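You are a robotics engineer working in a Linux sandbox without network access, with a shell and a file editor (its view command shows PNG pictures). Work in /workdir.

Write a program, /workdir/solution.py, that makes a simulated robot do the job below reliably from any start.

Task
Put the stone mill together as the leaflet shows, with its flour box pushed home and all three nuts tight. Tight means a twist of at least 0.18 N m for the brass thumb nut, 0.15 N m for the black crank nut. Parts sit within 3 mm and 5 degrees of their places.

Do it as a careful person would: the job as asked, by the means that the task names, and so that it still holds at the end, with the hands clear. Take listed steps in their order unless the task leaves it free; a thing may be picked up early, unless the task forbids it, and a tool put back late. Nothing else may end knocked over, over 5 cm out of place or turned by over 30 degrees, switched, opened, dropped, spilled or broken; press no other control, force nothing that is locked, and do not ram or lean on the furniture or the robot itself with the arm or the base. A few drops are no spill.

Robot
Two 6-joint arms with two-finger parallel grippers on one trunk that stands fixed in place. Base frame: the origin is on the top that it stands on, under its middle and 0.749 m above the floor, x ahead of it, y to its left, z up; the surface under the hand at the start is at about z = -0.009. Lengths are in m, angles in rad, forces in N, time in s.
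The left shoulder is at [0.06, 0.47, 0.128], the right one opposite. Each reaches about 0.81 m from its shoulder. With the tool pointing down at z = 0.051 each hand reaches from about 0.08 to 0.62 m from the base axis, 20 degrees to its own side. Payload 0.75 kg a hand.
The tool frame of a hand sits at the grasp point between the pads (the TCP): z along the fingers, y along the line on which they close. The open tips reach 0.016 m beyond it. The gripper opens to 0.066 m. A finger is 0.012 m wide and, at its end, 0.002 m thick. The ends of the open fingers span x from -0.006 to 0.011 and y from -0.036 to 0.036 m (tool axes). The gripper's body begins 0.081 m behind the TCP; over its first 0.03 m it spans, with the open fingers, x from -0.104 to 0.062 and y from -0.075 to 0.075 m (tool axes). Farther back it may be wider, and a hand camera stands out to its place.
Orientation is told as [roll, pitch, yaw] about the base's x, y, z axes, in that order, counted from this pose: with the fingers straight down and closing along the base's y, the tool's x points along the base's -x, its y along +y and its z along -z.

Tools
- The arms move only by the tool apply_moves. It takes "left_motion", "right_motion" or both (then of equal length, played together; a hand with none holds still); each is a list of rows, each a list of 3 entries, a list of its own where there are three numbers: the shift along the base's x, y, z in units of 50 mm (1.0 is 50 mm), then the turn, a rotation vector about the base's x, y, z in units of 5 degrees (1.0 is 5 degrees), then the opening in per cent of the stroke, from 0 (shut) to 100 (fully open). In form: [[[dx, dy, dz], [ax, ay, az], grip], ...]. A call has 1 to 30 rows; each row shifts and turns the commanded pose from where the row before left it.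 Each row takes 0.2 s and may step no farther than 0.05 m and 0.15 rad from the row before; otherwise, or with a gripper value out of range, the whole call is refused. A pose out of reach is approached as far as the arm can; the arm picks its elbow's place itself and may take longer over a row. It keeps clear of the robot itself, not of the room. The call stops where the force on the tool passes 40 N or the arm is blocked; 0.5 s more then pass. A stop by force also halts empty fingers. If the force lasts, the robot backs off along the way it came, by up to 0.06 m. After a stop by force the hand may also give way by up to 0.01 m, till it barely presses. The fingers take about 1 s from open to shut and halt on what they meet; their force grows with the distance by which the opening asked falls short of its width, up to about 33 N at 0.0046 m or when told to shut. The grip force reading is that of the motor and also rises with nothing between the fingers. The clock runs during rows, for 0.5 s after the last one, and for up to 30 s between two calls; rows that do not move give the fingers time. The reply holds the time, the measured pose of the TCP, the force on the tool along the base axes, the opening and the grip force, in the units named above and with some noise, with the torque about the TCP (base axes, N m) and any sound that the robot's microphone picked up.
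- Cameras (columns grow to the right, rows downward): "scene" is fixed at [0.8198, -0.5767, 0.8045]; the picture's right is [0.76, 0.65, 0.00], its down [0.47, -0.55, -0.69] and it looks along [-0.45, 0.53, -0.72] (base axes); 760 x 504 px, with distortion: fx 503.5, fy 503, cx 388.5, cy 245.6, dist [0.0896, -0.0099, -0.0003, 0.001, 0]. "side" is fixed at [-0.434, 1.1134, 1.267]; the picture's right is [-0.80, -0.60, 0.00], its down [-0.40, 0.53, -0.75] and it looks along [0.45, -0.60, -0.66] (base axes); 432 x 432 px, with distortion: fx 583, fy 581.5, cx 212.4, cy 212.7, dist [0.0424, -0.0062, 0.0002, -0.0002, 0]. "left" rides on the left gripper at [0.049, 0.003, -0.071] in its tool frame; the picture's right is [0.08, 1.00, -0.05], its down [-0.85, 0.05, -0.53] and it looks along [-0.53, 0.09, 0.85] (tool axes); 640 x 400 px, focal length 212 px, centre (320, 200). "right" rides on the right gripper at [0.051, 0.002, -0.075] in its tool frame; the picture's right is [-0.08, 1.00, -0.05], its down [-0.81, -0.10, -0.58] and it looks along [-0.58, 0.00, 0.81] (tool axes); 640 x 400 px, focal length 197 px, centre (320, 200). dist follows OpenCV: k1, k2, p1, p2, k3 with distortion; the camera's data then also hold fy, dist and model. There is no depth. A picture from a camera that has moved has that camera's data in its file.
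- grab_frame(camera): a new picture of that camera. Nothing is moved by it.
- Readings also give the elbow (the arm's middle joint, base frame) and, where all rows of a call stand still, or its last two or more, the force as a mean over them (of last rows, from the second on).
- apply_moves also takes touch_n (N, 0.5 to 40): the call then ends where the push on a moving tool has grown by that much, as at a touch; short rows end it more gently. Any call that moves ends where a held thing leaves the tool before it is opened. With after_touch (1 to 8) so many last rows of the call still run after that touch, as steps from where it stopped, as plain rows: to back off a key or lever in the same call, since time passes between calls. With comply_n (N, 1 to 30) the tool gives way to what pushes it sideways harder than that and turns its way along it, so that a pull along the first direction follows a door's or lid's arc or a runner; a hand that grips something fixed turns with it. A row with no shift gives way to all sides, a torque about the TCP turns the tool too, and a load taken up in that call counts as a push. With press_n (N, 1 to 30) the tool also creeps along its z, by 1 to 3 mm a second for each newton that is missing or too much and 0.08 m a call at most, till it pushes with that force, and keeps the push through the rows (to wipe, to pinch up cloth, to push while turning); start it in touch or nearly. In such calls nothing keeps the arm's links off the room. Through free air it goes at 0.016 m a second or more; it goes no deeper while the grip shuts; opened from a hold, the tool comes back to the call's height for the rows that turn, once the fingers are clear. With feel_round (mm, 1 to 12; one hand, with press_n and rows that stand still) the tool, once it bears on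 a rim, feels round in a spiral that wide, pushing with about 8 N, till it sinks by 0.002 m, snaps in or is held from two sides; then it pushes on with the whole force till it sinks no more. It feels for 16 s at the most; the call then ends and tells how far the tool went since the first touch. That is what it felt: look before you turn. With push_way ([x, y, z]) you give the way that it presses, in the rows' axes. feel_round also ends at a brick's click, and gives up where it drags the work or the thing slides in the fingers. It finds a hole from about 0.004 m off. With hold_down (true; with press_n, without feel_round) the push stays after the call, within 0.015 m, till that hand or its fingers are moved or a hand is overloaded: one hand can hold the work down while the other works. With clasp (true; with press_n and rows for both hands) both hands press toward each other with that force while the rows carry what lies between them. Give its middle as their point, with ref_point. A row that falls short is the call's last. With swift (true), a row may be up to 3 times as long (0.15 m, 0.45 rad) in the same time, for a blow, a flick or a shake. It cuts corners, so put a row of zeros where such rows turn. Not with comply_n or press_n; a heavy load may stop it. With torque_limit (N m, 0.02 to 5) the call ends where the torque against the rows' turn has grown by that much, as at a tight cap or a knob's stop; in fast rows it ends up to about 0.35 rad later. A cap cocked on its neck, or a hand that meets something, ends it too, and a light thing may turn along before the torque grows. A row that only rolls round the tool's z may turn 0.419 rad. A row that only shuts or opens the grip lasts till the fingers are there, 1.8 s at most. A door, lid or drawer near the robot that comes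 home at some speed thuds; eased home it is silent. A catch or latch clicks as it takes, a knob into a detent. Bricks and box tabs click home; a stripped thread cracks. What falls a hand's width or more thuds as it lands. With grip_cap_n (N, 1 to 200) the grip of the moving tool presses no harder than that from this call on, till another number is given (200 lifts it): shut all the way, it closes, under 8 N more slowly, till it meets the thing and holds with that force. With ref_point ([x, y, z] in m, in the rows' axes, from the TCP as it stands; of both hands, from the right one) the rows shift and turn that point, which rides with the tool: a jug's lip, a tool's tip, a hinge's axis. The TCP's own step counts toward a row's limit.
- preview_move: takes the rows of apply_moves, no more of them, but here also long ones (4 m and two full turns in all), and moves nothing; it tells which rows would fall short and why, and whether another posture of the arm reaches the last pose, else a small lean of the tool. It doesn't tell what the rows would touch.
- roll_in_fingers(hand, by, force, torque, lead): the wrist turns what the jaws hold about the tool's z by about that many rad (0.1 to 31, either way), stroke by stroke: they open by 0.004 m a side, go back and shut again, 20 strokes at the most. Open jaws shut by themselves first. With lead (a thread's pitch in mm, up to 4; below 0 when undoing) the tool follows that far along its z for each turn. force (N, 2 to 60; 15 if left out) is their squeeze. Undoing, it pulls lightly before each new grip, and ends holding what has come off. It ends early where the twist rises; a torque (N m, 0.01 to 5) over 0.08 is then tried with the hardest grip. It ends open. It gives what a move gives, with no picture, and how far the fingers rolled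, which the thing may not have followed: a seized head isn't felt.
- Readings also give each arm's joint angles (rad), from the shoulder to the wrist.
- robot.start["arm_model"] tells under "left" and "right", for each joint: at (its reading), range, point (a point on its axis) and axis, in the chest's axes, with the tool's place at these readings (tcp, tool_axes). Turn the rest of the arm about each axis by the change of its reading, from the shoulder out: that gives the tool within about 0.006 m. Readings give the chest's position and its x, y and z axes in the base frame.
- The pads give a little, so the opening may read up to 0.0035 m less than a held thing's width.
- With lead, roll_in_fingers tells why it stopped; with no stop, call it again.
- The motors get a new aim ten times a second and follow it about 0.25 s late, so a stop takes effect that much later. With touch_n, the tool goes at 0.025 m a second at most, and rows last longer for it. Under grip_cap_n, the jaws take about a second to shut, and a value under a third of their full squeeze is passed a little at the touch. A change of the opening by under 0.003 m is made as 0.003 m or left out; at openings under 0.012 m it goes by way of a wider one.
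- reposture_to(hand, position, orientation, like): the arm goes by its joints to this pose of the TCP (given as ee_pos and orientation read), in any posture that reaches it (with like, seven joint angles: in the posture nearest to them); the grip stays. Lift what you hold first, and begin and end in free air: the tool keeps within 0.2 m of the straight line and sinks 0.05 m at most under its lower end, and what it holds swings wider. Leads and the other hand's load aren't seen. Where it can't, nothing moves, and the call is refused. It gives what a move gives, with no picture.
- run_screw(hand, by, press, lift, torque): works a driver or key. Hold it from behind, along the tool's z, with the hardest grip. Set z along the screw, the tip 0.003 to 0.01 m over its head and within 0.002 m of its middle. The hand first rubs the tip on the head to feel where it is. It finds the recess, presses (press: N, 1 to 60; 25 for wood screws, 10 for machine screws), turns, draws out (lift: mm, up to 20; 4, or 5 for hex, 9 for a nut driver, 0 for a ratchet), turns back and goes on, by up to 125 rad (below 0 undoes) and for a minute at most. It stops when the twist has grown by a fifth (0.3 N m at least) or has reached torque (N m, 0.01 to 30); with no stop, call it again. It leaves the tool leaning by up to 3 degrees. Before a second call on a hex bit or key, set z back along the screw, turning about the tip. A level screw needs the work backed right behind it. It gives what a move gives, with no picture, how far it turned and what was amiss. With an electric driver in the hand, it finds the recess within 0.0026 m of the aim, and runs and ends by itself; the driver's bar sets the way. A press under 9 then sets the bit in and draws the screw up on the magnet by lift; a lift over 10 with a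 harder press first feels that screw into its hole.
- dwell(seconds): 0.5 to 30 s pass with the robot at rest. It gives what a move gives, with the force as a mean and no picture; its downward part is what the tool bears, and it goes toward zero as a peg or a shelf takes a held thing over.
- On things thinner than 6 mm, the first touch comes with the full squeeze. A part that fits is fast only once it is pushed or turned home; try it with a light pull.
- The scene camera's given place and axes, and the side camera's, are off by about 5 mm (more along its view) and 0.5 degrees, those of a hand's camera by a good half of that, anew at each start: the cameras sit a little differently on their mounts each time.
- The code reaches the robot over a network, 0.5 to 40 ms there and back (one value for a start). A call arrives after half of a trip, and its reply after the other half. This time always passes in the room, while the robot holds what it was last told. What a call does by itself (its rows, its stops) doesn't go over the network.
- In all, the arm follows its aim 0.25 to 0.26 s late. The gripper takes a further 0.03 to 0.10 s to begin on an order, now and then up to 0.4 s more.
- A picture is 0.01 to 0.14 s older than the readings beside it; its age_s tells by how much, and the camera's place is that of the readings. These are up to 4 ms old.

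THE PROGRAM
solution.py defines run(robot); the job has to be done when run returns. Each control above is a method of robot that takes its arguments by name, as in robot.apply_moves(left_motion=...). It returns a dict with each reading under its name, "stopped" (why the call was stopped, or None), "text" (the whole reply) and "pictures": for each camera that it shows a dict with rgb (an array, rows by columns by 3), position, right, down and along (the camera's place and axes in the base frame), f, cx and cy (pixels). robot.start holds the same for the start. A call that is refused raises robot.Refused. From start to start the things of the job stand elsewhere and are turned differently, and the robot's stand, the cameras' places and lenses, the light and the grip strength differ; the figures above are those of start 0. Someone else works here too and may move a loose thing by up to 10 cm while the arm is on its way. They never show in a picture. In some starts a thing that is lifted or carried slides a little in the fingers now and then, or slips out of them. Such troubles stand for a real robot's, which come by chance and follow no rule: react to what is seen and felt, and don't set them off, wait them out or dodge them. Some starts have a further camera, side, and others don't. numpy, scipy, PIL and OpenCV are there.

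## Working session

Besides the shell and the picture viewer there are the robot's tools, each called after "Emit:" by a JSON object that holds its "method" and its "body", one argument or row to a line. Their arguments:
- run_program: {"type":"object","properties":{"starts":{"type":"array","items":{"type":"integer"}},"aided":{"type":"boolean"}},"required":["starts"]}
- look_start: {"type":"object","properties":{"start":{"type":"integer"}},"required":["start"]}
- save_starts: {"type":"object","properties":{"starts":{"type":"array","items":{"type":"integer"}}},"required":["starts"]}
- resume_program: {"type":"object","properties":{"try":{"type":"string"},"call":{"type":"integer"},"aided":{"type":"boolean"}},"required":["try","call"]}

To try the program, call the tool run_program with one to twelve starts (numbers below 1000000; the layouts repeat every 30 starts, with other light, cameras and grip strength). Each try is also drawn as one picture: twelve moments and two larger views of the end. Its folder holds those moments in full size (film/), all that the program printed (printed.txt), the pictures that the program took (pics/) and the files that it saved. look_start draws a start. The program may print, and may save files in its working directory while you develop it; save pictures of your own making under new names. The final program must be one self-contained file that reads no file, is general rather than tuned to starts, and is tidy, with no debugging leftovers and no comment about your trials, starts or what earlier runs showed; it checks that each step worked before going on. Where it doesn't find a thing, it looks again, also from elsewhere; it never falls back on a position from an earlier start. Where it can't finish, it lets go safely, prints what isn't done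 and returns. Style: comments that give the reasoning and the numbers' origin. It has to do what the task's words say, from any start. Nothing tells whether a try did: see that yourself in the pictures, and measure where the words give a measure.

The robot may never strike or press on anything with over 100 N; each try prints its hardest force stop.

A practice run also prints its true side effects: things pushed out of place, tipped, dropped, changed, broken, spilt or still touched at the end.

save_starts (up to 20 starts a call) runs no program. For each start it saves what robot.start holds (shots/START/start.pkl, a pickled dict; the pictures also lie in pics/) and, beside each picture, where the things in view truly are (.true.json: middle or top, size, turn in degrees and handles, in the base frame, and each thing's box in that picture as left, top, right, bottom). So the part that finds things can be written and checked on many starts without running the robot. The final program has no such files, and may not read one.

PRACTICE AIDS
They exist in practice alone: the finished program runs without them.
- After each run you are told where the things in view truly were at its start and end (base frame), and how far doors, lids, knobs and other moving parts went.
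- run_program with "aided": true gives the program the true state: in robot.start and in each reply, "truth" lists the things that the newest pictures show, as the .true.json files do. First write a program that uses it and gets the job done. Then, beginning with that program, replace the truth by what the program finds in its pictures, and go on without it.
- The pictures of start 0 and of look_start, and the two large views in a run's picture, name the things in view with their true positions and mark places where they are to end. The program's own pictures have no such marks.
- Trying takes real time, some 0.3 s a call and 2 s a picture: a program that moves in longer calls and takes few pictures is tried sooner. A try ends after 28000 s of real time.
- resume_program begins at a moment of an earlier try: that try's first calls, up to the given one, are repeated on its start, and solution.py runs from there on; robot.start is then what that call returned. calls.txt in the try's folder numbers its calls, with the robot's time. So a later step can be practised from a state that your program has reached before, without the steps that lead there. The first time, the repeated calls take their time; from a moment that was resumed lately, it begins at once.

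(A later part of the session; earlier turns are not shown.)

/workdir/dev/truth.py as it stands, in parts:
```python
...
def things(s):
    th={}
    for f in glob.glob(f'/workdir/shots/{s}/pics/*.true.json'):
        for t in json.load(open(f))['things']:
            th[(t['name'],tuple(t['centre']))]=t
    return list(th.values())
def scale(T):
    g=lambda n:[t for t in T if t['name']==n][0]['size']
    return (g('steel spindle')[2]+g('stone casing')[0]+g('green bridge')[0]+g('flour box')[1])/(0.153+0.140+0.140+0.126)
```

```bash
cd /workdir && cat src/e_bench.py src/f_mill.py
```

```text
# ======================================================================================
# What stands on the table, and ways for the arms between it
# ======================================================================================

TRAVEL_ROOM = 0.03  # on the way the tool sags by up to 0.02 m and cuts corners


@functools.cache
def sparse_points(shape):
    """Points on the shape's edges, about 6 mm apart."""
    return shape.points[np.unique(np.round(shape.points / 6), axis=0, return_index=True)[1]]


class Bench:
    def __init__(self, robot):
        self.robot = robot
        self.arms = [Arm(robot, "left"), Arm(robot, "right")]
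        self.table = 0.0   # the table's height and the parts' scale, till they are measured
        self.scale = 1.0
        self.mill = []     # the base, then the parts fitted so far
        self.loose = []    # what else is on the table
        self.fixtures = [Body("mast", MAST, np.eye(4))]
        self.fixtures += [Body(arm.side, ARM_FOOT, shift(*arm.shoulder[:2])) for arm in self.arms]
        self.chance = np.random.default_rng(0)

    def other(self, arm):
        return self.arms[arm is self.arms[0]]

    def things(self):
        return self.fixtures + self.mill + self.loose

    def room(self, arm, joints, opening=None, held=None, ignore=(), floor=0.0, alone=False):
        """For each row of joint angles, the gap (up to 0.05 m) between everything else and the
        arm with the held part. The table counts as lower by floor; alone leaves out the other
        arm."""
        joints = np.atleast_2d(joints)
        centres, radii = arm.balls(joints, opening)
        gripper = len(radii) - 18
        # The robot keeps its gripper some centimetres off its own upper arm.
        own = norm(centres[:, :gripper:3, None] - centres[:, None, gripper:gripper + 9:2])
        own = (own - radii[:gripper:3, None]).min((1, 2)) - 0.075
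        if held is not None:
            points = apply(arm.forward(joints), held.to_world(sparse_points(held.shape)))
            centres = np.concatenate([centres, points], 1)
            radii = np.r_[radii, np.zeros(points.shape[1])]
        gaps = np.minimum(centres[..., 2] - radii - self.table + floor, 0.05)
        other = self.other(arm)
        for body in self.things() + ([] if alone else other.bodies()):
            if body not in ignore:
                near = norm(centres - body.middle) - radii < body.radius + gaps.min(1)[:, None]
                if body.name == arm.side:
                    near[:, gripper:gripper + 9] = False
                if near.any():
                    reach = np.broadcast_to(radii, near.shape)[near]
                    gaps[near] = np.minimum(gaps[near], body.distance(centres[near]) - reach)
        return np.minimum(gaps.min(1), own)

    def route(self, arm, goal):
        """Joint angles to pass on the shortest clear way, by two stations at the most."""
        ends = np.array([arm.joints, goal])
        end_poses, end_room = arm.forward(ends), self.room(arm, ends, held=arm.held)

        def length(a, b):
            return np.abs((a - b) * [0.5, 0.5, 0.4, 0.25, 0.25, 0.12]).sum(-1)

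        @functools.cache
        def clear(i, j):
            way = np.linspace(stations[i], stations[j], 2 + int(lengths[i, j] / 0.025))
            # Where an end is cramped, the way has to gain room as it leaves that end.
            needed = np.min(end_room - 0.002 + 0.1 * length(way[:, None], ends), 1)
            return np.all(self.room(arm, way, held=arm.held) > np.minimum(needed, TRAVEL_ROOM))

        stations = [*ends]
        for end, pose in zip(ends, end_poses):
            inward = unit((arm.shoulder - pose[:3, 3]) * [1, 1, 0])
            rise, back = combinations([0.03, 0.07, 0.13, 0.2, 0.28, 0.36], [0, 0.08, 0.2])
            steps = [*(rise[:, None] * UP + back[:, None] * inward), -0.06 * pose[:3, 2],
                     *self.chance.normal([0, 0, 0.1], 0.08, (12, 3))]
            stations += [*arm.solve(shift(*np.transpose(steps)) @ pose, end),
                         np.r_[end[0], -0.3, 1.3, 0, 1.5, end[5]]]
        stations = np.array(stations)
        usable = (arm.slack(stations) > 0) & (self.room(arm, stations, held=arm.held) > 0.005)
        stations = np.vstack([ends, stations[2:][usable[2:]]])
        lengths = length(stations[:, None], stations)
        total = lengths[0][:, None] + lengths + lengths[1]
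        for i, j in zip(*np.unravel_index(np.argsort(total, axis=None), total.shape)):
            if clear(0, i) and clear(j, 1) and clear(i, j):
                return stations[[0, i, j, 1]]
        raise Trouble(f"there is no clear way for the {arm.side} arm")

    def travel(self, arm, goal):
        """Go to joint angles, gathering speed gently after each station and losing it before."""
        stations, path = self.route(arm, goal), []
        for start, end in zip(stations, stations[1:]):
            poses = arm.forward(np.linspace(start, end, 9))
            steps = np.array([step_between(a, b) for a, b in zip(poses, poses[1:])])
            count = 8 * max(norm(steps[:, :3]).max() / 0.04, norm(steps[:, 3:]).max() / 0.13,
                            np.abs(end - start).max() / 1.6)
            if count > 0.02:
                pace = np.r_[0.25, 0.6, np.ones(max(int(count - 0.7), 0)), 0.6, 0.25]
                path += [start + (end - start) * share for share in np.cumsum(pace) / pace.sum()]
        arrived = arm.follow(path)
        arm.restate_aim()
        if not arrived:
            raise Trouble(f"the {arm.side} arm was stopped on its way")

    def park(self, arm):
        """Fold the arm up over its own side of the table."""
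        rest = np.array([0, -0.55, 1.7, 0, 1.7, 0])
        if np.abs(arm.joints - rest).max() > 0.15:
            self.travel(arm, rest)

    def lookouts(self, arm, point, distances, dips, rolls=(0,), slant=20):
        """Joint angles from which the hand's camera sees a point, with the distance, the
        sight's dip and bearing, and the roll about it. The sight passes the fingertips at a
        slant of 27 degrees to the fingers; at a smaller one they don't hide the point."""
        distance, dip, bearing, roll = combinations(distances, np.radians(dips),
                                                    np.arange(24) * 15 * DEG, np.radians(rolls))
        poses = (shift(*point) @ turn(2, bearing) @ turn(1, np.pi / 2 + dip) @ turn(2, roll)
                 @ shift(z=-distance) @ turn(1, slant * DEG) @ shift(*-arm.mount[:3, 3]))
        joints = arm.solve(poses)
        usable = arm.slack(joints) > 0.08
        return [values[usable] for values in (joints, distance, dip, bearing, roll)]

    def go_to_best(self, arm, joints, costs, room=0.025):
        """Travel to the cheapest of the joint angles that has room and a way; give its index."""
        order, tries = np.argsort(costs), 0
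        for first in range(0, len(order), 40):
            batch = order[first:first + 40]
            for index in batch[self.room(arm, joints[batch], held=arm.held) > room]:
                try:
                    self.travel(arm, joints[index])
                    return index
                except Trouble:
                    tries += 1
                    if tries == 4:
                        raise
        raise Trouble(f"the {arm.side} arm has no room there")

    def look(self, arm):
        """A picture from the hand's camera, placed by the calibrated arm."""
        picture = self.robot.grab_frame(camera=arm.side)["pictures"][arm.side]
        return View(picture, arm.pose @ arm.mount, arm.bodies()[:1] + self.other(arm).bodies())


# ======================================================================================
# Finding the mill's base, and calibrating both arms on it
# ======================================================================================

def table_grid(cell, height):
    """Points that cover everything within reach of the arms."""
    x, y = np.meshgrid(np.arange(-0.4, 0.85, cell), np.arange(-0.9, 0.9, cell), indexing="ij")
    return np.stack([x, y, np.full_like(x, height)], -1)


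def peaks(scores, apart, least):
    """Indices of local maxima, highest first."""
    found = np.argwhere((scores == ndimage.maximum_filter(scores, apart)) & (scores > least))
    return sorted(map(tuple, found), key=lambda index: -scores[index])


class Sighting:
    """An arm's readings, and where the base then seemed to be from its camera."""

    def __init__(self, arm, view, fit, scale):
        self.arm, self.told, self.told_pose = arm, arm.told, arm.told_pose
        self.camera, self.base, self.scale = view.pose, fit.pose, scale
        # No set of offsets explains the arm to better than 0.3 mm and 2 mrad.
        spread = (np.linalg.inv(fit.information + np.eye(6))
                  + np.diag([0.0003] * 3 + [0.002] * 3) ** 2)
        self.weights = np.linalg.cholesky(np.linalg.inv(spread)).T


class MillFinder(Bench):
    def fixed_views(self):
        blockers = [body for arm in self.arms for body in arm.bodies()] + self.fixtures
        return [View(self.robot.grab_frame(camera=name)["pictures"][name], blockers=blockers)
                for name in ("scene", "side") if name in self.robot.start["pictures"]]

    def find_base(self, views):
        """Try the base's edges on each large patch that is warmer in colour than the table."""
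        grid = table_grid(0.005, 0.055)
        fits = []
        for view in views:
            colour = view.sample(view.project(grid))
            shown = view.shows(grid.reshape(-1, 3)).reshape(grid.shape[:2])
            warmth = (colour[..., 0] - colour[..., 2]) / (colour.sum(2) + 30)
            ahead = shown & (norm(grid[..., :2] - [0.3, 0]) < 0.35)
            if not ahead.any():
                continue
            warm = np.float32(shown & (warmth > np.median(warmth[ahead]) + 0.03))
            patches = cv2.GaussianBlur(warm, (0, 0), 7) - cv2.GaussianBlur(warm, (0, 0), 25)
            for index in peaks(patches, 15, 0.12)[:6]:
                base = Body("base", BASE, shift(*grid[index][:2], self.table))
                poses = base.pose @ turn(2, np.arange(0, 360, 8) * DEG)
                for _, pose in search([view], base, poses, 0.05, 0.005)[:3]:
                    fits += [(fit_pose([view], [Body("base", BASE, pose, scale)],
                                       [0.02, 0.02, 0.001, 0, 0, 0.2]), scale)
                             for scale in (0.94, 0.99, 1.04)]
        fits = [(fit, scale) for fit, scale in fits if fit.count > 120 and fit.support > 0.45]
        fits.sort(key=lambda found: -found[0].support)
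        return [Body("base", BASE, fit.pose, scale) for k, (fit, scale) in enumerate(fits)
                if all(norm(fit.pose[:3, 3] - other.pose[:3, 3]) > 0.05 for other, _ in fits[:k])]

    def calibrate(self, base):
        """Look at the base in many postures. That gives the joints' offsets, the cameras'
        seats, and the base's pose and size. Gives the pictures; None if it isn't the base."""
        self.mill, self.scale = [base], base.scale
        sightings, shots, seats = [], [], {arm: arm.mount for arm in self.arms}
        for arm in sorted(self.arms, key=lambda arm: norm(arm.shoulder - base.middle)):
            joints, distance = self.lookouts(arm, base.middle, (0.21, 0.26, 0.32),
                                             range(30, 90, 10), range(-180, 180, 30), 22)[:2]
            novelty, mounts = np.minimum(1, 2 - np.abs(joints[:, 5])), []
            for count in range(10):
                self.go_to_best(arm, joints, 5 * distance - novelty)
                novelty = np.minimum(novelty if count else 9,
                                     norm((joints - arm.joints) * [1, 1, 1, 1, 1, 0.4]))
                view = self.look(arm)
                guess = sight_search(view, base, 50 if count < 3 else 20)
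                fit = fit_pose([view], [base.at(guess)], [0.02] * 3 + [0.1] * 3,
                               spreads=(5, 3, 2, 1.3, 0.8))
                mounts.append(arm.find_mount(view.picture))
                shots.append((arm, arm.told, arm.told_pose, view))
                seats[arm] = max(mounts, key=lambda found: found[0])[1]
                if fit.support > 0.5 and fit.count > 150:
                    sightings.append(Sighting(arm, view, fit, base.scale))
                    self.adjust(sightings, seats)
                if count - sum(sighting.arm is arm for sighting in sightings) > 3:
                    self.park(arm)
                    return None
            self.park(arm)
        for arm, told, told_pose, view in shots:
            view.blockers[0].pose = arm.corrected(told, told_pose, arm.errors)
            view.pose = view.blockers[0].pose @ arm.mount
        views = [view for *_, view in shots if self.anchor(view) is not None]
        self.find_front(views)
        return views

    def adjust(self, sightings, seats):
        """Least squares over all sightings so far; seats are the cameras' by the fingertips."""
        base = self.mill[0]
        start, scale = base.pose, base.scale
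        # Expected sizes: of the base's error so far, of offsets, flex, and the seat's error.
        sizes = np.r_[[0.015] * 3, 0.05, 0.04,
                      ([0.05] * 6 + [0.02] * 2 + [0.001] * 3 + [0.007] * 3) * 2]

        def unpack(shares):
            values = shares * sizes
            arms = {arm: (part[:8], nudged(seats[arm], part[8:]))
                    for arm, part in zip(self.arms, np.split(values[5:], 2))}
            return nudged(start, np.r_[values[:3], 0, 0, values[3]]), scale + values[4], arms

        def misses(shares):
            pose, size, arms = unpack(shares)
            rows = [shares]
            for sighting in sightings:
                errors, mount = arms[sighting.arm]
                tool = sighting.arm.corrected(sighting.told, sighting.told_pose, errors)
                seen = inverse(tool @ mount) @ pose
                seen[:3, 3] *= sighting.scale / size
                miss = sighting.weights @ step_between(sighting.camera @ seen, sighting.base)
                rows.append(miss / (1 + miss @ miss / 20) ** 0.35)  # a false fit counts little
            return np.concatenate(rows)

        result = least_squares(misses, np.zeros(len(sizes)), ftol=1e-4, max_nfev=40)
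        base.pose, base.scale, arms = unpack(result.x)
        self.scale, self.table = base.scale, base.pose[2, 3]
        for arm in self.arms:
            arm.errors, arm.mount = arms[arm]

    def anchor(self, view, others=()):
        """Correct a picture's camera by the mill in it; gives that correction, or None."""
        firm = [body for body in self.mill if body.name not in TURNING]
        fit = fit_pose([view], firm, [0.003] * 3 + [0.008] * 3, spreads=(4, 2.5, 1.5, 0.8),
                       others=[*others, *(body for body in self.things() if body not in firm)])
        if fit.support < 0.35 or fit.count < 60:
            return None
        correction = self.mill[0].pose @ inverse(fit.pose)
        view.pose = correction @ view.pose
        return correction

    def find_front(self, views):
        """But for the opening for the flour box, the base looks the same from both sides."""
        base, evidence = self.mill[0], 0.0
        for view, side in itertools.product(views, (-1, 1)):
            points = base.to_world(np.transpose(combinations([side * FRONT], [-41, 41],
                                                             range(12, 46, 3))))
            points = points[view.shows(points, [base])]
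            if len(points):
                weight = match_edges(view, points, np.tile(UP, (len(points), 1)), 1.0)[1]
                evidence += side * np.sum(weight - 0.25)
        if evidence < 0:
            base.pose = base.pose @ turn(2, np.pi)
```

```bash
cd /workdir && cat dev/hooks.py dev/x_views.py dev/lib.py dev/shapes.py dev/truth.py dev/mont.py
```

```text
# ---------------------------------------------------------------- dev only
import pickle, sys, time, traceback
np.set_printoptions(precision=2, suppress=True, linewidth=220)
class Tap:
    def __init__(s, robot, n=0):
        s.r = robot; s.start = robot.start; s.Refused = robot.Refused; s.n = n; s.t = 0; s.truth = {}; s.last = []
        s.f = open('out.log', 'w'); s.views = []; s.moves = []; s.take(robot.start); s.texts = open('texts.log', 'w')
    def take(s, r):
        s.t = r.get('t', s.t)
        if r.get('truth') and r.get('pictures'):
            s.last = r['truth']
            for t in r['truth']:
                s.truth[(t['name'], tuple(t['centre']))] = t
    def __getattr__(s, k):
        def call(**kw):
            s.n += 1
            try: r = getattr(s.r, k)(**kw)
            except s.Refused as e: log('   REFUSED', k, e); raise
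            s.take(r)
            L = [l for l in r.get('text', '').split('\n') if l and not l.startswith(('left_', 'right_', 'chest', 't:', 'left joints', 'right joints'))]
            if k != 'grab_frame': print(s.n, k, {a: (len(b) if a.endswith('motion') else b) for a, b in kw.items()}, L, file=s.texts)
            if r.get('stopped'): log('   STOP', k, r['stopped'])
            for l in L:
                if 'out of reach' in l: log('   REACH', l[-90:])
                if 'sound' in l.lower() or 'heard' in l.lower(): log('   SOUND', l)
            return r
        return call
TAP = None
def log(*a):
    if TAP is None: print(*a)
    else: print('[%d %.0fs]' % (TAP.n, TAP.t), *a, file=TAP.f, flush=True)
def wrap_method(cls, name):
    def deco(fn):
        old = getattr(cls, name)
        setattr(cls, name, lambda self, *a, **k: fn(old, self, *a, **k))
    return deco
def brief(b): return None if b is None else (b.name, b.pose.copy(), b.scale)
@wrap_method(Bench, 'look')
def _(old, self, arm):
    v = old(self, arm); v.n = TAP.n
    TAP.views.append(dict(n=TAP.n, side=arm.side, pose=v.pose.copy(), tool=arm.pose, told=arm.told, told_pose=arm.told_pose, opening=arm.opening, mount=arm.mount, other=(self.other(arm).joints, self.other(arm).opening),
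                          mill=[brief(b) for b in self.mill], loose=[brief(b) for b in self.loose], held={a.side: brief(a.held) for a in self.arms}, truth=TAP.last, scale=self.scale))
    return v
@wrap_method(Arm, 'follow')
def _(old, self, path, *a, **k):
    q0, l0 = self.joints, self.lead.copy()
    r = old(self, path, *a, **k)
    TAP.moves.append(dict(n=TAP.n, side=self.side, q0=q0, l0=l0, path=np.array(path), q1=self.joints, l1=self.lead.copy(), k=k, ok=r, held=self.held and self.held.name, F=self.reply[self.side + '_wrist_force'], T=self.reply[self.side + '_ft_torque'], w=self.opening, g=self.reply[self.side + '_finger_force']))
    return r
def dev_run(robot, fn, n=0):
    global TAP
    TAP = Tap(robot, n); t = time.process_time()
    try: fn(TAP)
    except Exception:
        log(traceback.format_exc()); print('CRASH', traceback.format_exc()[-300:])
    log('cpu', time.process_time() - t)
    pickle.dump((TAP.views, TAP.moves), open('log.pkl', 'wb')); TAP.texts.close()
NAMES = {'flour box': 'box', 'brass bush': 'bush', 'grey bed stone': 'bed', 'steel spindle': 'spindle', 'beige runner stone': 'runner', 'stone casing': 'casing', 'wooden hopper': 'hopper', 'black pillar': 'pillar', 'green bridge': 'bridge', 'orange crank': 'crank', 'brass thumb nut': 'thumb', 'black crank nut': 'cap', 'spindle block': 'block', 'leaflet': 'leaflet'}
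def boxes(tap):
    out = []
    for t in tap.truth.values():
        P = shift(*t['centre'][:2], t['foot_top_z'][0]) @ turn(2, t['yaw'] * DEG); a, b, c = np.array(t['size']) * 1000
        if t['name'] == 'leaflet': out.append(Body('leaflet', LEAFLET, P, a / 420))
        elif t['name'] in NAMES: out.append(Body(NAMES[t['name']], Shape([Prism(oblong(-a / 2, a / 2, -b / 2, b / 2), 0, c)], spacing=50), P))
    return out
def main(tap):
    log(__import__('os').path.exists('/workdir/dev/lib.py'), __import__('os').getcwd())
    J = MillFinder(tap)
    for arm in J.arms: J.park(arm)
    V = J.fixed_views()
    for arm in J.arms:
        for a in (0, -0.7, -1.4, -2.1, 0.7):
            J.travel(arm, np.array([-a * arm.mirror, -0.55, 1.7, 0, 1.9, 0])); J.look(arm)
        J.park(arm)
    bases = J.find_base(V); log([(b.pose[:3, 3], b.scale) for b in bases])
    J.loose = [b for b in boxes(tap) if b.name == 'leaflet']; log([b.pose[:3, 3] for b in J.loose])
    J.loose.append(Body('clutter', Shape([Prism(oblong(150, 900, -330, 330), 0, 150)], spacing=500), np.eye(4)))
    views = J.calibrate(bases[0]); b = J.mill[0]
    log('mill', b.pose[:3, 3] * 1000, heading(b.pose) / DEG, b.scale, len(views))
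    for arm in J.arms: log(arm.errors * 1000, arm.mount[:3, 3] * 1000)
    J.loose = boxes(tap); log([b.name for b in J.loose])
    for arm in J.arms:
        for part in sorted(J.loose + J.mill, key=lambda b: b.middle[0]):
            if part.name == 'leaflet' or (part.name != 'base' and norm(part.middle - arm.shoulder) > norm(part.middle - J.other(arm).shoulder)): continue
            for want in (15, 40, 75):
                d0 = max(0.115, 0.08 + part.radius * 0.9)
                q, d, dip, be, ro = J.lookouts(arm, part.middle, d0 + np.arange(5) * 0.025, range(15, 90, 10), (-60, -30, 0, 30, 60, 150, -150), 15)
                try: i = J.go_to_best(arm, q, d * 5 + abs(dip - want * DEG) + 0.1 * abs(ro), 0.02)
                except Trouble as e: log(e); continue
                e = step_between(arm.forward(q[i]), arm.pose) * 1000
                J.look(arm); TAP.views[-1]['what'] = brief(part); log(part.name, d[i], dip[i] / DEG, e, q[i])
        J.park(arm)
def run(robot): dev_run(robot, main)
import glob,sys,pickle,time
sys.path.insert(0,'/workdir/dev')
for _f in sorted(glob.glob('/workdir/src/*.py')): exec(compile(open(_f).read(),_f,'exec'))
from mont import mont
import truth
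np.set_printoptions(precision=2,suppress=True,linewidth=220)
def overlay(view,bodies,others=(),k=3,crop=None,rot=True,pad=12,size=None):
    P=[view.project(view.edges(b,[*others,*[o for o in bodies if o is not b]])[0]) for b in bodies]
    if crop=='auto':
        A=np.vstack(P)
        if len(A)==0: A=np.array([[0,0],view.size])
        c=(A.min(0)+A.max(0))/2;h=min((A.max(0)-A.min(0)).max()/2+pad,199)
        c=np.clip(c,h,view.size-h);crop=(int(c[0]-h),int(c[1]-h),int(c[0]-h)+int(2*h),int(c[1]-h)+int(2*h))
    if crop is None: crop=(0,0,*view.size)
    im=view.picture['rgb'].astype(np.float32)[crop[1]:crop[3],crop[0]:crop[2]]
    if size: k=size/max(im.shape[:2])
    im=cv2.resize(im,None,fx=k,fy=k,interpolation=cv2.INTER_CUBIC).clip(0,255)
    im=(255*(im/255)**0.8).astype(np.uint8)
    for i,p in enumerate(P):
        for u in (p-crop[:2]+0.5)*k-0.5: cv2.circle(im,(int(round(u[0]*8)),int(round(u[1]*8))),6,[(0,255,0),(255,0,255),(0,255,255),(255,255,0)][i%4],-1,cv2.LINE_AA,3)
    return np.ascontiguousarray(im[::-1,::-1]) if rot and view.size[0]==640 else im
from scipy.spatial import cKDTree
R0=np.diag([-1.,1,-1])
def rpose(r,h): return make_pose(Rotation.from_euler('xyz',r[h+'_orientation']).as_matrix()@R0,r[h+'_ee_pos'])
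def coarse(v,b,reach=40,rolls=(-4,-2,0,2,4),zooms=(0.94,0.97,1,1.03,1.06)):
    best=(-1,b.pose)
    ax=unit(b.middle-v.eye)
    for r in rolls:
        for z in zooms:
            P=shift(*v.eye)@nudged(np.eye(4),np.r_[(z-1)*(b.middle-v.eye),ax*r*DEG])@shift(*-v.eye)@b.pose
            for re in (reach,8):
                pts,al=v.edges(b.at(P),gap=5)
                if len(pts)<8: s=-1;break
                S=v.shift_scores(pts,al,re);j,i=np.unravel_index(S.argmax(),S.shape);s=S.max()
                c=pts.mean(0);a=unit(c-v.eye);a2=v.rays(v.project(c)+[i-re,j-re])
                P=shift(*v.eye)@nudged(np.eye(4),np.r_[0,0,0,np.cross(a,a2)])@shift(*-v.eye)@P
            if s>best[0]: best=(s,P)
    return best
def fitdims(fn,D,free,obs,spreads=(3,2,1.5,1,1),sig=3.0,verbose=True):
    """obs: list of dict(views,pose,prior,leeway,scale); fn(D)->Shape"""
    D=dict(D)
    for sp in spreads:
        S=fn(D);pert=[]
        feat=lambda P,T:np.c_[P,3*unit(T)]
        for k in free:
            S2=fn({**D,k:D[k]+0.02});pert.append((S2,cKDTree(feat(S2.points,S2.tangents))))
        fn(D)
        n=len(free);H=np.eye(n)/sig**2;g=np.zeros(n);sup=[];keep=[]
        for o in obs:
            b=Body('x',S,o['pose'],o.get('scale',1))
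            f=fit_pose(o['views'],[b],o['leeway'],spreads=(sp,),prior=o['prior'],others=o.get('others',()));o['pose']=f.pose;b=b.at(f.pose);sup.append(f.support);o['fit']=f
            J=[];W=[];Rr=[]
            for v in o['views']:
                P,A=v.edges(b,o.get('others',()))
                if len(P)<3: continue
                m,w,sl=match_edges(v,P,A,sp);Pl=b.to_shape(P);Al=A@b.pose[:3,:3]
                cols=[]
                for S2,T in pert:
                    i=T.query(feat(Pl,Al))[1];d=S2.points[i]-Pl;t2=unit(S2.tangents[i]);d-=t2*np.sum(d*t2,1)[:,None]
                    d[norm(d)>0.06]=0
                    cols.append(np.sum(sl*(d@b.pose[:3,:3].T*b.scale*MM),1)/0.02)
                J.append(np.c_[np.array(cols).T,sl,np.cross(P-b.pose[:3,3],sl)]);W.append(w);Rr.append(m)
            if not J: continue
            J=np.vstack(J);W=np.concatenate(W)/2.25;Rr=np.concatenate(Rr)
            A=(J.T*W)@J;bb=(J.T*W)@Rr;K=np.diag(1/np.maximum(o['leeway'],1e-6)**2)
            A[n:,n:]+=K;bb[n:]+=K@step_between(o['pose'],o['prior'])
            X=np.linalg.solve(A[n:,n:],np.c_[A[n:,:n],bb[n:]]);H+=A[:n,:n]-A[:n,n:]@X[:,:n];g+=bb[:n]-A[:n,n:]@X[:,n];keep.append((o,X))
        dx=np.linalg.solve(H,g)
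        for o,X in keep:o['pose']=nudged(o['pose'],X[:,n]-X[:,:n]@dx)
        for k,x in zip(free,dx):D[k]=float(D[k]+x)
    if verbose:
        print('support',np.round(np.mean(sup),3),np.round(np.min(sup),3))
        print(', '.join(f'{k}={D[k]:.2f}({s:.2f})' for k,s in zip(free,np.sqrt(np.diag(np.linalg.inv(H))))))
    return D
def fingers0(w=66,m=1.5):
    P=[]
    for s in(-1,1):
        yy=lambda a,b:sorted((s*a,s*b))
        P.append(Prism(oblong(-30-m,24+m,*yy(w/2+7.4-m,w/2+37+m)),-64,16+m,top=oblong(-2.2-m,7.6+m,*yy(w/2-m,w/2+1.5+m))))
    return Shape(P,[],50)
def tips0(w=66):
    P=[]
    for s in(-1,1):
        yy=lambda a,b:sorted((s*a,s*b))
        P.append(Prism(oblong(-19.9,17.75,*yy(w/2+4.74,w/2+24.4)),-35,16,top=oblong(-2.23,7.61,*yy(w/2,w/2+1.53))))
    S=Shape(P,[],0.5);k=S.points[:,2]>-20
    for a in('points','tangents','face_a','face_b','crease'):setattr(S,a,getattr(S,a)[k])
    S.crease[:]=False
    return S
def mount0(pic,r,h):
    v=View(pic);v.pose=inverse(rpose(r,h))@v.pose
    b=Body('f',tips0(r[h+'_grip_width']*1000),np.eye(4));P,A=v.edges(b);Sx=v.shift_scores(P,A,25);j,i=np.unravel_index(cv2.blur(Sx,(5,5)).argmax(),Sx.shape)
    c=np.array([0,0,0.005]);a2=v.rays(v.project(c)+[i-25,j-25]);t=v.eye+a2*norm(c-v.eye)-c
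    f=fit_pose([v],[b.at(shift(*t))],[.003]*3+[.005]*3,spreads=(8,6,4,3,2,1),prior=np.eye(4))
    return inverse(f.pose)@v.pose,v.pose,f.support
import json
from PIL import Image
def load_pic(run,n,cam):
    calls=[int(l.split()[0]) for l in open(f'{run}/calls.txt') if 'grab' in l]
    fs=sorted([x for x in glob.glob(f'{run}/pics/*.png') if '/000_' not in x],key=lambda x:int(x.split('/')[-1].split('_')[0]))
    f=fs[calls.index(n)-len(calls)];assert cam in f.split('/')[-1],(f,cam)
    p=json.load(open(f[:-3]+'json'));p['rgb']=np.array(Image.open(f).convert('RGB'));return p
class Fake:
    def __init__(s,n): s.start=pickle.load(open(f'/workdir/shots/{n%30}/start.pkl','rb'))
def set_arm(a,q,w=0.066):
    a.told=np.array(q,float);a.told_pose=a.forward(a.told);a.opening=w
# parametrised shapes for fitting
from lib import *
class N:
    def __init__(s,d): s.__dict__.update(d)
ALONG_X=turn(1,np.pi/2)
def cyl(r,z0,z1,x=0,y=0,r1=None,sides=24): return Prism(disc(r,x,y),z0,z1,top=None if r1 is None else disc(r1,x,y),sides=sides)
def bore(r,z0,z1,x=0,y=0,r1=None,sides=24): return cyl(r,z0-.01,z1+.01,x,y,r1,sides)
DD={};FN={}
def part(**d):
    def f(fn): DD[fn.__name__]=d; FN[fn.__name__]=lambda D:fn(N(D))
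    return f
@part(tx=53.65,ty=75.38,tr=4.4,H=65.5,tt=15.5,px=56.9,py=98.9,pr=8.2,pt=8,sy=56,sr=3.86,sh=168,hr=10.44,dy=20.2,dr=2.2,dh=6,oy=41.05,wx=51.4,wy=73.1,wb=51.8,hd=10)
def base(d):
    P=[Prism(oblong(-d.tx,d.tx,-d.ty,d.ty,d.tr),d.H-d.tt,d.H,sides=12),Prism(oblong(-d.px,d.px,-d.py,d.py,d.pr),0,d.pt,sides=16),Prism(oblong(-d.wx,d.wb,-d.wy,d.wy),d.pt,d.H-d.tt)]
    for s in(-1,1): P+=[cyl(d.sr,d.H,d.sh,0,s*d.sy,sides=16),cyl(d.dr,d.H,d.H+d.dh,0,s*d.dy,sides=12)]
    return Shape(P,[bore(d.hr,d.H-d.hd,d.H),Prism(oblong(-d.wx-.01,46,-d.oy,d.oy),d.pt,d.H-d.tt)],1.5)
@part(py=47,ph=40,pt=6,pz=0,by=39.5,bx=94,bh=36,w=4,fl=4,kz=20,kr=8,k0=12,k1=22,sr=4)
def box(d):
    K=shift(0,0,d.kz)@turn(1,-np.pi/2)
    return Shape([Prism(oblong(0,d.bx,-d.by,d.by),0,d.bh),Prism(oblong(-d.pt,0,-d.py,d.py),d.pz,d.ph),Prism(disc(d.sr),d.pt,d.pt+d.k0,frame=K,sides=12),Prism(disc(d.kr),d.pt+d.k0,d.pt+d.k1,frame=K,sides=16)],[Prism(oblong(d.w,d.bx-d.w,-d.by+d.w,d.by-d.w),d.fl,d.bh+.01)],1.5)
@part(r=10,h=24,hr=5.8,cd=1.5,cr=6.8,hz=4,tz=22.5,tr=8.7)
def bush(d): return Shape([cyl(d.r,0,d.tz),cyl(d.r,d.tz,d.h,r1=d.tr)],[bore(d.hr,d.hz,d.h-d.cd),bore(d.hr,d.h-d.cd,d.h,r1=d.cr)])
@part(r=29,h=16,hr=10.5,pr=3.2,py=20)
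def bed(d): return Shape([cyl(d.r,0,d.h,sides=36)],[bore(d.hr,0,d.h)]+[bore(d.pr,0,d.h,0,s*d.py,sides=16) for s in(-1,1)])
@part(r=29,h=19,sq=5.6,pr=3.5,py=14)
def runner(d): return Shape([cyl(d.r,0,d.h,sides=36)],[Prism(square(d.sq),-.01,d.h+.01)]+[bore(d.pr,0,d.h,0,s*d.py,sides=16) for s in(-1,1)])
@part(fr=4.5,z1=24,s1=5.25,z2=46,r=5,z3=130,s2=3.6,z4=141,tr=3,h=148.4)
def spindle(d): return Shape([cyl(d.fr,0,d.z1,sides=16),Prism(square(d.s1),d.z1,d.z2),cyl(d.r,d.z2,d.z3,sides=16),Prism(square(d.s2),d.z3,d.z4),cyl(d.tr,d.z4,d.h,sides=16)],[],0.7)
@part(r=39.6,h=44,ir=32,er=12,ey=56,hr=4.8)
def casing(d): return Shape([cyl(d.r,0,d.h,sides=40),Prism([(0,-d.ey,d.er),(0,d.ey,d.er)],0,d.h)],[bore(d.ir,0,d.h,sides=40)]+[bore(d.hr,0,d.h,0,s*d.ey,sides=16) for s in(-1,1)])
@part(r=42,h=43,r0=38.5,z0=6,sr=31,ir=38,ir2=36,z2=22,z3=8,hr=16)
def hopper(d): return Shape([cyl(d.r0,d.z0,d.h,r1=d.r,sides=40),cyl(d.sr,0,d.z0,sides=40)],[bore(d.ir2,d.z2,d.h,r1=d.ir,sides=40),bore(d.hr,d.z3,d.z2,r1=d.ir2,sides=40),bore(d.hr,0,d.z3,sides=40)])
@part(r=10,h=44,hr=4.8)
def pillar(d): return Shape([cyl(d.r,0,d.h)],[bore(d.hr,0,d.h,sides=16)])
@part(er=12,ey=56,mr=14,h=10,hr=4.8,cr=5.8)
def bridge(d): return Shape([Prism([(0,-d.ey,d.er),(0,0,d.mr),(0,d.ey,d.er),(0,0,d.mr)],0,d.h)],[bore(d.cr,0,d.h,sides=16)]+[bore(d.hr,0,d.h,0,s*d.ey,sides=16) for s in(-1,1)])
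@part(r=13.0,h=15,hr=4,cz=3.5,cr=9)
def thumb(d): return Shape([cyl(d.r,d.cz,d.h),cyl(d.cr,0,d.cz)],[bore(d.hr,0,d.h,sides=16)])
@part(r=12.6,h=18.5,tz=16,tr=11,cz=2,cr=9)
def cap(d): return Shape([cyl(d.r,d.cz,d.tz),cyl(d.r,d.tz,d.h,r1=d.tr),cyl(d.cr,0,d.cz)],[bore(3.2,0,12,sides=12)])
@part(r=12,er=8,L=80,t=12,sq=4,h0=5.5,h1=10,h3=10.8,h2=8,z1=33,z2=46,h=52)
def crank(d): return Shape([Prism([(0,0,d.r),(d.L,0,d.er)],0,d.t),cyl(d.h0,d.t,d.z1,d.L,r1=d.h1,sides=16),cyl(d.h1,d.z1,d.z2,d.L,r1=d.h3,sides=16),cyl(d.h3,d.z2,d.h,d.L,r1=d.h2,sides=16)],[Prism(square(d.sq),-.01,d.t+.01)])
@part(s=30,h=26,r=2,hr=8)
def block(d): return Shape([Prism(square(d.s,d.r),0,d.h,sides=12)],[bore(d.hr,4,d.h)],1.5)
NAMES={'flour box':'box','brass bush':'bush','grey bed stone':'bed','steel spindle':'spindle','beige runner stone':'runner','stone casing':'casing','wooden hopper':'hopper','black pillar':'pillar','green bridge':'bridge','orange crank':'crank','brass thumb nut':'thumb','black crank nut':'cap','spindle block':'block'}
import os
if os.path.exists('/workdir/dev/dims.pkl'):
    for k,v in pickle.load(open('/workdir/dev/dims.pkl','rb')).items(): DD[k].update({a:b for a,b in v.items() if a in DD[k]})

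if DD['box']['pt']>7.3: DD['box'].update(pt=6,bx=94,bh=38,fl=4)
import json,glob,numpy as np
def things(s):
    th={}
    for f in glob.glob(f'/workdir/shots/{s}/pics/*.true.json'):
        for t in json.load(open(f))['things']:
            th[(t['name'],tuple(t['centre']))]=t
    return list(th.values())
def scale(T):
    g=lambda n:[t for t in T if t['name']==n][0]['size']
    return (g('steel spindle')[2]+g('stone casing')[0]+g('green bridge')[0]+g('flour box')[1])/(0.153+0.140+0.140+0.126)
import sys
from PIL import Image,ImageDraw
def mont(files,out,cols=3,scale=1,rot=False,crop=None):
    ims=[Image.open(f).convert('RGB') if isinstance(f,str) else Image.fromarray(f) for f in files]
    if crop: ims=[i.crop(crop) for i in ims]
    if rot: ims=[i.rotate(180) for i in ims]
    ims=[i.resize((int(i.width*scale),int(i.height*scale)),Image.LANCZOS) for i in ims]
    w=max(i.width for i in ims);h=max(i.height for i in ims)
    W=Image.new('RGB',(w*cols,h*((len(ims)+cols-1)//cols)))
    d=ImageDraw.Draw(W)
    for k,i in enumerate(ims):
        W.paste(i,((k%cols)*w,(k//cols)*h))
        d.text(((k%cols)*w+3,(k//cols)*h+3),files[k].split('/')[-1] if isinstance(files[k],str) else str(k),fill=(0,255,255))
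    W.save(out)
if __name__=='__main__':
    import argparse
    a=argparse.ArgumentParser();a.add_argument('files',nargs='+');a.add_argument('-o',default='/workdir/view/a.png');a.add_argument('-c',type=int,default=3);a.add_argument('-s',type=float,default=1);a.add_argument('-r',action='store_true');a.add_argument('-k',type=int,nargs=4)
    a=a.parse_args();mont(a.files,a.o,a.c,a.s,a.r,a.k)
```

View /workdir/start0/pics/000_scene.png

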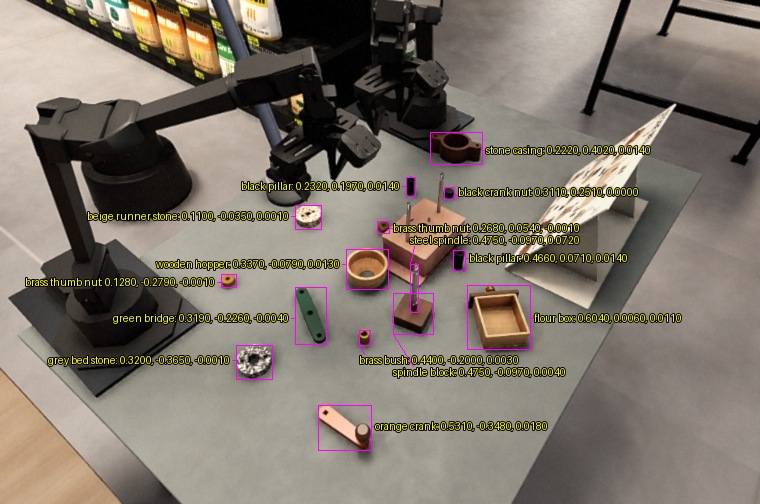

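```bash
cd /workdir && python - <<'E'
import pickle
D=pickle.load(open('dev/dims.pkl','rb'))
for k,v in D.items(): print(k,{a:round(b,2) for a,b in v.items()})
O=pickle.load(open('dev/partobs.pkl','rb'));print(len(O),[type(x) for x in O[0]])
E
cat dev/fitparts.py dev/closeups.py; head -c 1500 dev/tab.txt; python - <<'E'
import sys;sys.path.insert(0,'/workdir/dev')
import truth,numpy as np,collections
S=collections.defaultdict(list)
for s in range(30):
    T=truth.things(s)
    try: k=truth.scale(T)*1.031
    except: continue
    for t in T: S[t['name']].append(np.array(t['size'])/k*1000)
for n,v in S.items(): print(n,len(v),np.mean(v,0).round(2),np.std(v,0).round(2))
E
```

```text
base {'tx': 53.78, 'ty': 75.4, 'tr': 4.46, 'H': 64.82, 'tt': 15.59, 'px': 56.81, 'py': 99.02, 'pr': 8.34, 'pt': 7.48, 'sy': 56, 'sr': 3.71, 'sh': 166.78, 'hr': 9.79, 'dy': 19.83, 'dr': 2.35, 'dh': 6.69, 'oy': 41.11, 'wx': 51.11, 'wy': 73.16, 'wb': 51.79, 'hd': 10}
box {'py': 47, 'ph': 40, 'pt': 8.32, 'pz': 0, 'by': 40.23, 'bx': 91.61, 'bh': 39.0, 'w': 4.18, 'fl': 4.95, 'kz': 22.55, 'kr': 8.8, 'k0': 11.88, 'k1': 22.1, 'sr': 0.72}
bush {'r': 10, 'h': 24, 'hr': 5.2, 'cd': 1.61, 'cr': 6.82, 'hz': 4, 'tz': 22.1, 'tr': 9.21}
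bed {'r': 29, 'h': 16, 'hr': 10.57, 'pr': 3.25, 'py': 19.92}
runner {'r': 29, 'h': 19, 'sq': 5.6, 'pr': 3.66, 'py': 13.47}
spindle {'fr': 4.82, 'z1': 21.85, 's1': 5.09, 'z2': 43.1, 'r': 4.81, 'z3': 128.77, 's2': 3.37, 'z4': 140.97, 'tr': 2.64, 'h': 148.4}
casing {'r': 39.97, 'h': 44, 'ir': 33.09, 'er': 12.0, 'ey': 56, 'hr': 4.64}
hopper {'r': 42, 'h': 43, 'r0': 37.2, 'z0': 7.47, 'sr': 30.14, 'ir': 36.8, 'ir2': 35.2, 'z2': 21.34, 'z3': 2.53, 'hr': 16.92}
pillar {'r': 10, 'h': 44, 'hr': 5.18}
bridge {'er': 11.67, 'ey': 56, 'mr': 14, 'h': 10, 'hr': 4.87, 'cr': 5.76}
thumb {'r': 12.57, 'h': 15, 'hr': 4.2, 'cz': 3.97, 'cr': 8.19}
cap {'r': 12.47, 'h': 18.5, 'tz': 14.91, 'tr': 11.05, 'cz': 3.58, 'cr': 7.53}
crank {'r': 12, 'er': 8.99, 'L': 77.98, 't': 11.91, 'sq': 3.69, 'h0': 5.85, 'h1': 11.41, 'h3': 12.07, 'h2': 8.07, 'z1': 30.82, 'z2': 45.94, 'h': 52}
block {'s': 30, 'h': 26, 'r': 3.98, 'hr': 5.61}
147 [<class 'int'>, <class 'str'>, <class 'dict'>, <class 'numpy.ndarray'>, <class 'numpy.ndarray'>, <class 'numpy.ndarray'>, <class 'numpy.float64'>, <class 'float'>]
from closeups import *
FIX=dict(base='sy hd',box='py ph pz',bush='r h hz',bed='r h',runner='r h',spindle='h',casing='h ey',hopper='r h',pillar='r h',bridge='ey h mr',thumb='h',cap='h',crank='h r',block='s h')
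ims=[];ALL=[]
for name in sys.argv[1:]:
    obs=[]
    for s,w,b in gather(name):
        lee=[.004]*3+[.02 if name=='spindle' else .005]*2+[.015];best=None
        for k in [0]:
            c=b.shape.middle[:2]*b.scale*MM;P=b.pose@shift(*c)@turn(2,k*np.pi/2)@shift(*-c)
            f=max((fit_pose([w],[b.at(P2)],lee,spreads=(3,2,1),prior=P) for _,P2 in search([w],b,[shift(*(d*unit(b.middle-w.eye)))@P for d in(-.008,-.004,0,.004,.008)],0.008)),key=lambda f:f.support)
            if best is None or f.support>best[0].support:best=(f,P,k)
        f,P,k=best
        if f.support>0.55: obs.append(dict(s=s,name=name,views=[w],pose=f.pose,prior=P,leeway=lee,scale=b.scale))
    print(name,len(obs))
    D=DD[name]=fitdims(FN[name],DD[name],[k for k in DD[name] if k not in FIX[name].split()],obs,spreads=(5,4,3,2,2,1.5,1,1,.8) if name in('box','hopper') else(3,2,2,1.5,1,1,.8),sig=1.5)
    E=np.array([step_between(o['prior'],o['pose']) for o in obs])*1000;print('   pose-truth',E.mean(0),E.std(0))
    ALL+=[(o['s'],name,o['views'][0].rec,o['prior'],o['pose'],o['fit'].information,o['fit'].support,o['scale']) for o in obs]
    obs.sort(key=lambda o:unit(o['views'][0].eye-o['pose'][:3,3])[2])
    for o in(obs[1],obs[-2]):ims.append(overlay(o['views'][0],[Body('f',FN[name](D),o['pose'],o['scale'])],crop='auto',size=320 if len(sys.argv)>7 else 480,pad=5))
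pickle.dump(DD,open('dev/dims.pkl','wb'))
mont(ims,'view/a.png',6 if len(sys.argv)>7 else 4)
pickle.dump(ALL,open('dev/partobs.pkl','wb'))
from shapes import *
def gather(name):
    out=[]
    for s in(6,12,4):
        run=f'runs/011_start{s}';V,M=pickle.load(open(run+'/log.pkl','rb'));sc=truth.scale(truth.things(s))*1.031
        for v in V:
            if 'what' in v and v['what'][0]==name:
                w=View(load_pic(run,v['n'],v['side']),v['pose'],[Body('g',gripper_shape(66),v['tool'])]);P=v['what'][1]
                S=FN[name](DD[name])
                w.side=v['side'];w.rec=v
                if name in('casing','bridge','box','bed'):P=P@turn(2,np.pi/2)
                if name=='base':P=P@turn(2,np.pi)
                P=P@shift(*(-S.middle[:2]*sc*MM));b=Body(name,S,P,sc)
                if norm(w.eye-b.middle)<0.3 and len(w.edges(b)[0])>20: out.append((s,w,b))
    return out
if __name__=='__main__':
    ims=[]
    for name in sys.argv[2:]:
        G=gather(name);G.sort(key=lambda g:unit(g[1].eye-g[2].middle)[2]+3*norm(g[1].eye-g[2].middle))
        for s,w,b in G[:int(sys.argv[1])]:
            A=w.project(w.edges(b)[0]);c=(A.min(0)+A.max(0))/2;h=min((A.max(0)-A.min(0)).max()/2+10,199);c=np.clip(c,h,w.size-h)
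            ims.append(overlay(w,[],crop=(int(c[0]-h),int(c[1]-h),int(c[0]+h),int(c[1]+h)),size=380))
    mont(ims,'view/a.png',5)
start 0
    beige runner stone [0.11, -0.035, 0.001] [0.06, 0.06, 0.02] 163.0 0 [-0.009, 0.01] {}
    black crank nut [0.311, 0.251, 0.0] [0.026, 0.026, 0.019] 162.0 0 [-0.009, 0.01] {}
    black pillar [0.232, 0.197, 0.014] [0.021, 0.021, 0.045] 14.0 0 [-0.009, 0.036] {}
    black pillar [0.466, 0.071, 0.014] [0.021, 0.021, 0.045] 143.0 0 [-0.009, 0.036] {}
    brass bush [0.44, -0.2, 0.003] [0.021, 0.021, 0.025] 37.0 0 [-0.009, 0.016] {}
    brass thumb nut [0.128, -0.279, -0.001] [0.027, 0.027, 0.015] -39.0 0 [-0.009, 0.006] {}
    brass thumb nut [0.268, 0.054, -0.001] [0.027, 0.027, 0.015] -40.0 0 [-0.009, 0.006] {}
    flour box [0.604, 0.006, 0.011] [0.097, 0.126, 0.041] -133.0 0 [-0.009, 0.032] {}
    green bridge [0.319, -0.226, -0.004] [0.14, 0.029, 0.01] 154.0 0 [-0.009, 0.001] {}
    grey bed stone [0.32, -0.365, -0.001] [0.06, 0.06, 0.017] 54.0 0 [-0.009, 0.007] {}
    orange crank [0.531, -0.348, 0.018] [0.105, 0.025, 0.054] 5.0 0 [-0.009, 0.044] {}
    spindle block [0.475, -0.097, 0.004] [0.062, 0.062, 0.027] -75.0 0 [-0.009, 0.018] {}
    steel spindle [0.475, -0.097, 0.072] [0.011, 0.011, 0.153] -111.0 0 [-0.005, 0.148] {}
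    stone casing [0.222, 0.402, 0.014] [0.14, 0.082, 0.045] 19.0 0 [-0.009, 0.036] {}
    wooden hopper [0.337, -0.079, 0.013] [0.087, 0.087, 0.044] -36.0 0 [-0.009, 0.035] {}
start 1
    beige runner stone [0.101, -0.01, 0.002] [0.057, 0.057, 0.019] 150.0 0 [-0.007, 0.012] {}
    black crank nut [0.09, -0.082, 0.002] [0.025, 0.025, 0.018]flour box 30 [ 93.97 122.36  39.98] [0.35 0.25 0.32]
brass bush 30 [19.99 19.99 24.05] [0.3  0.3  0.29]
grey bed stone 30 [58.   58.   15.95] [0.27 0.27 0.32]
steel spindle 30 [ 10.47  10.47 148.41] [0.23 0.23 0.28]
beige runner stone 30 [58.   58.   19.04] [0.27 0.27 0.3 ]
stone casing 30 [135.71  79.17  43.94] [0.2  0.3  0.29]
wooden hopper 30 [83.95 83.95 42.92] [0.37 0.37 0.29]
black pillar 60 [19.99 19.99 43.94] [0.3  0.3  0.29]
green bridge 30 [135.71  27.88   9.93] [0.2  0.3  0.36]
orange crank 30 [101.8   24.05  51.93] [0.38 0.29 0.29]
brass thumb nut 60 [26.66 26.66 14.94] [0.28 0.28 0.32]
black crank nut 30 [25.64 25.64 18.5 ] [0.27 0.27 0.28]
spindle block 28 [60.04 60.04 25.97] [0.27 0.27 0.29]
leaflet 15 [424.62 194.79 268.13] [24.6  11.28 15.52]
```

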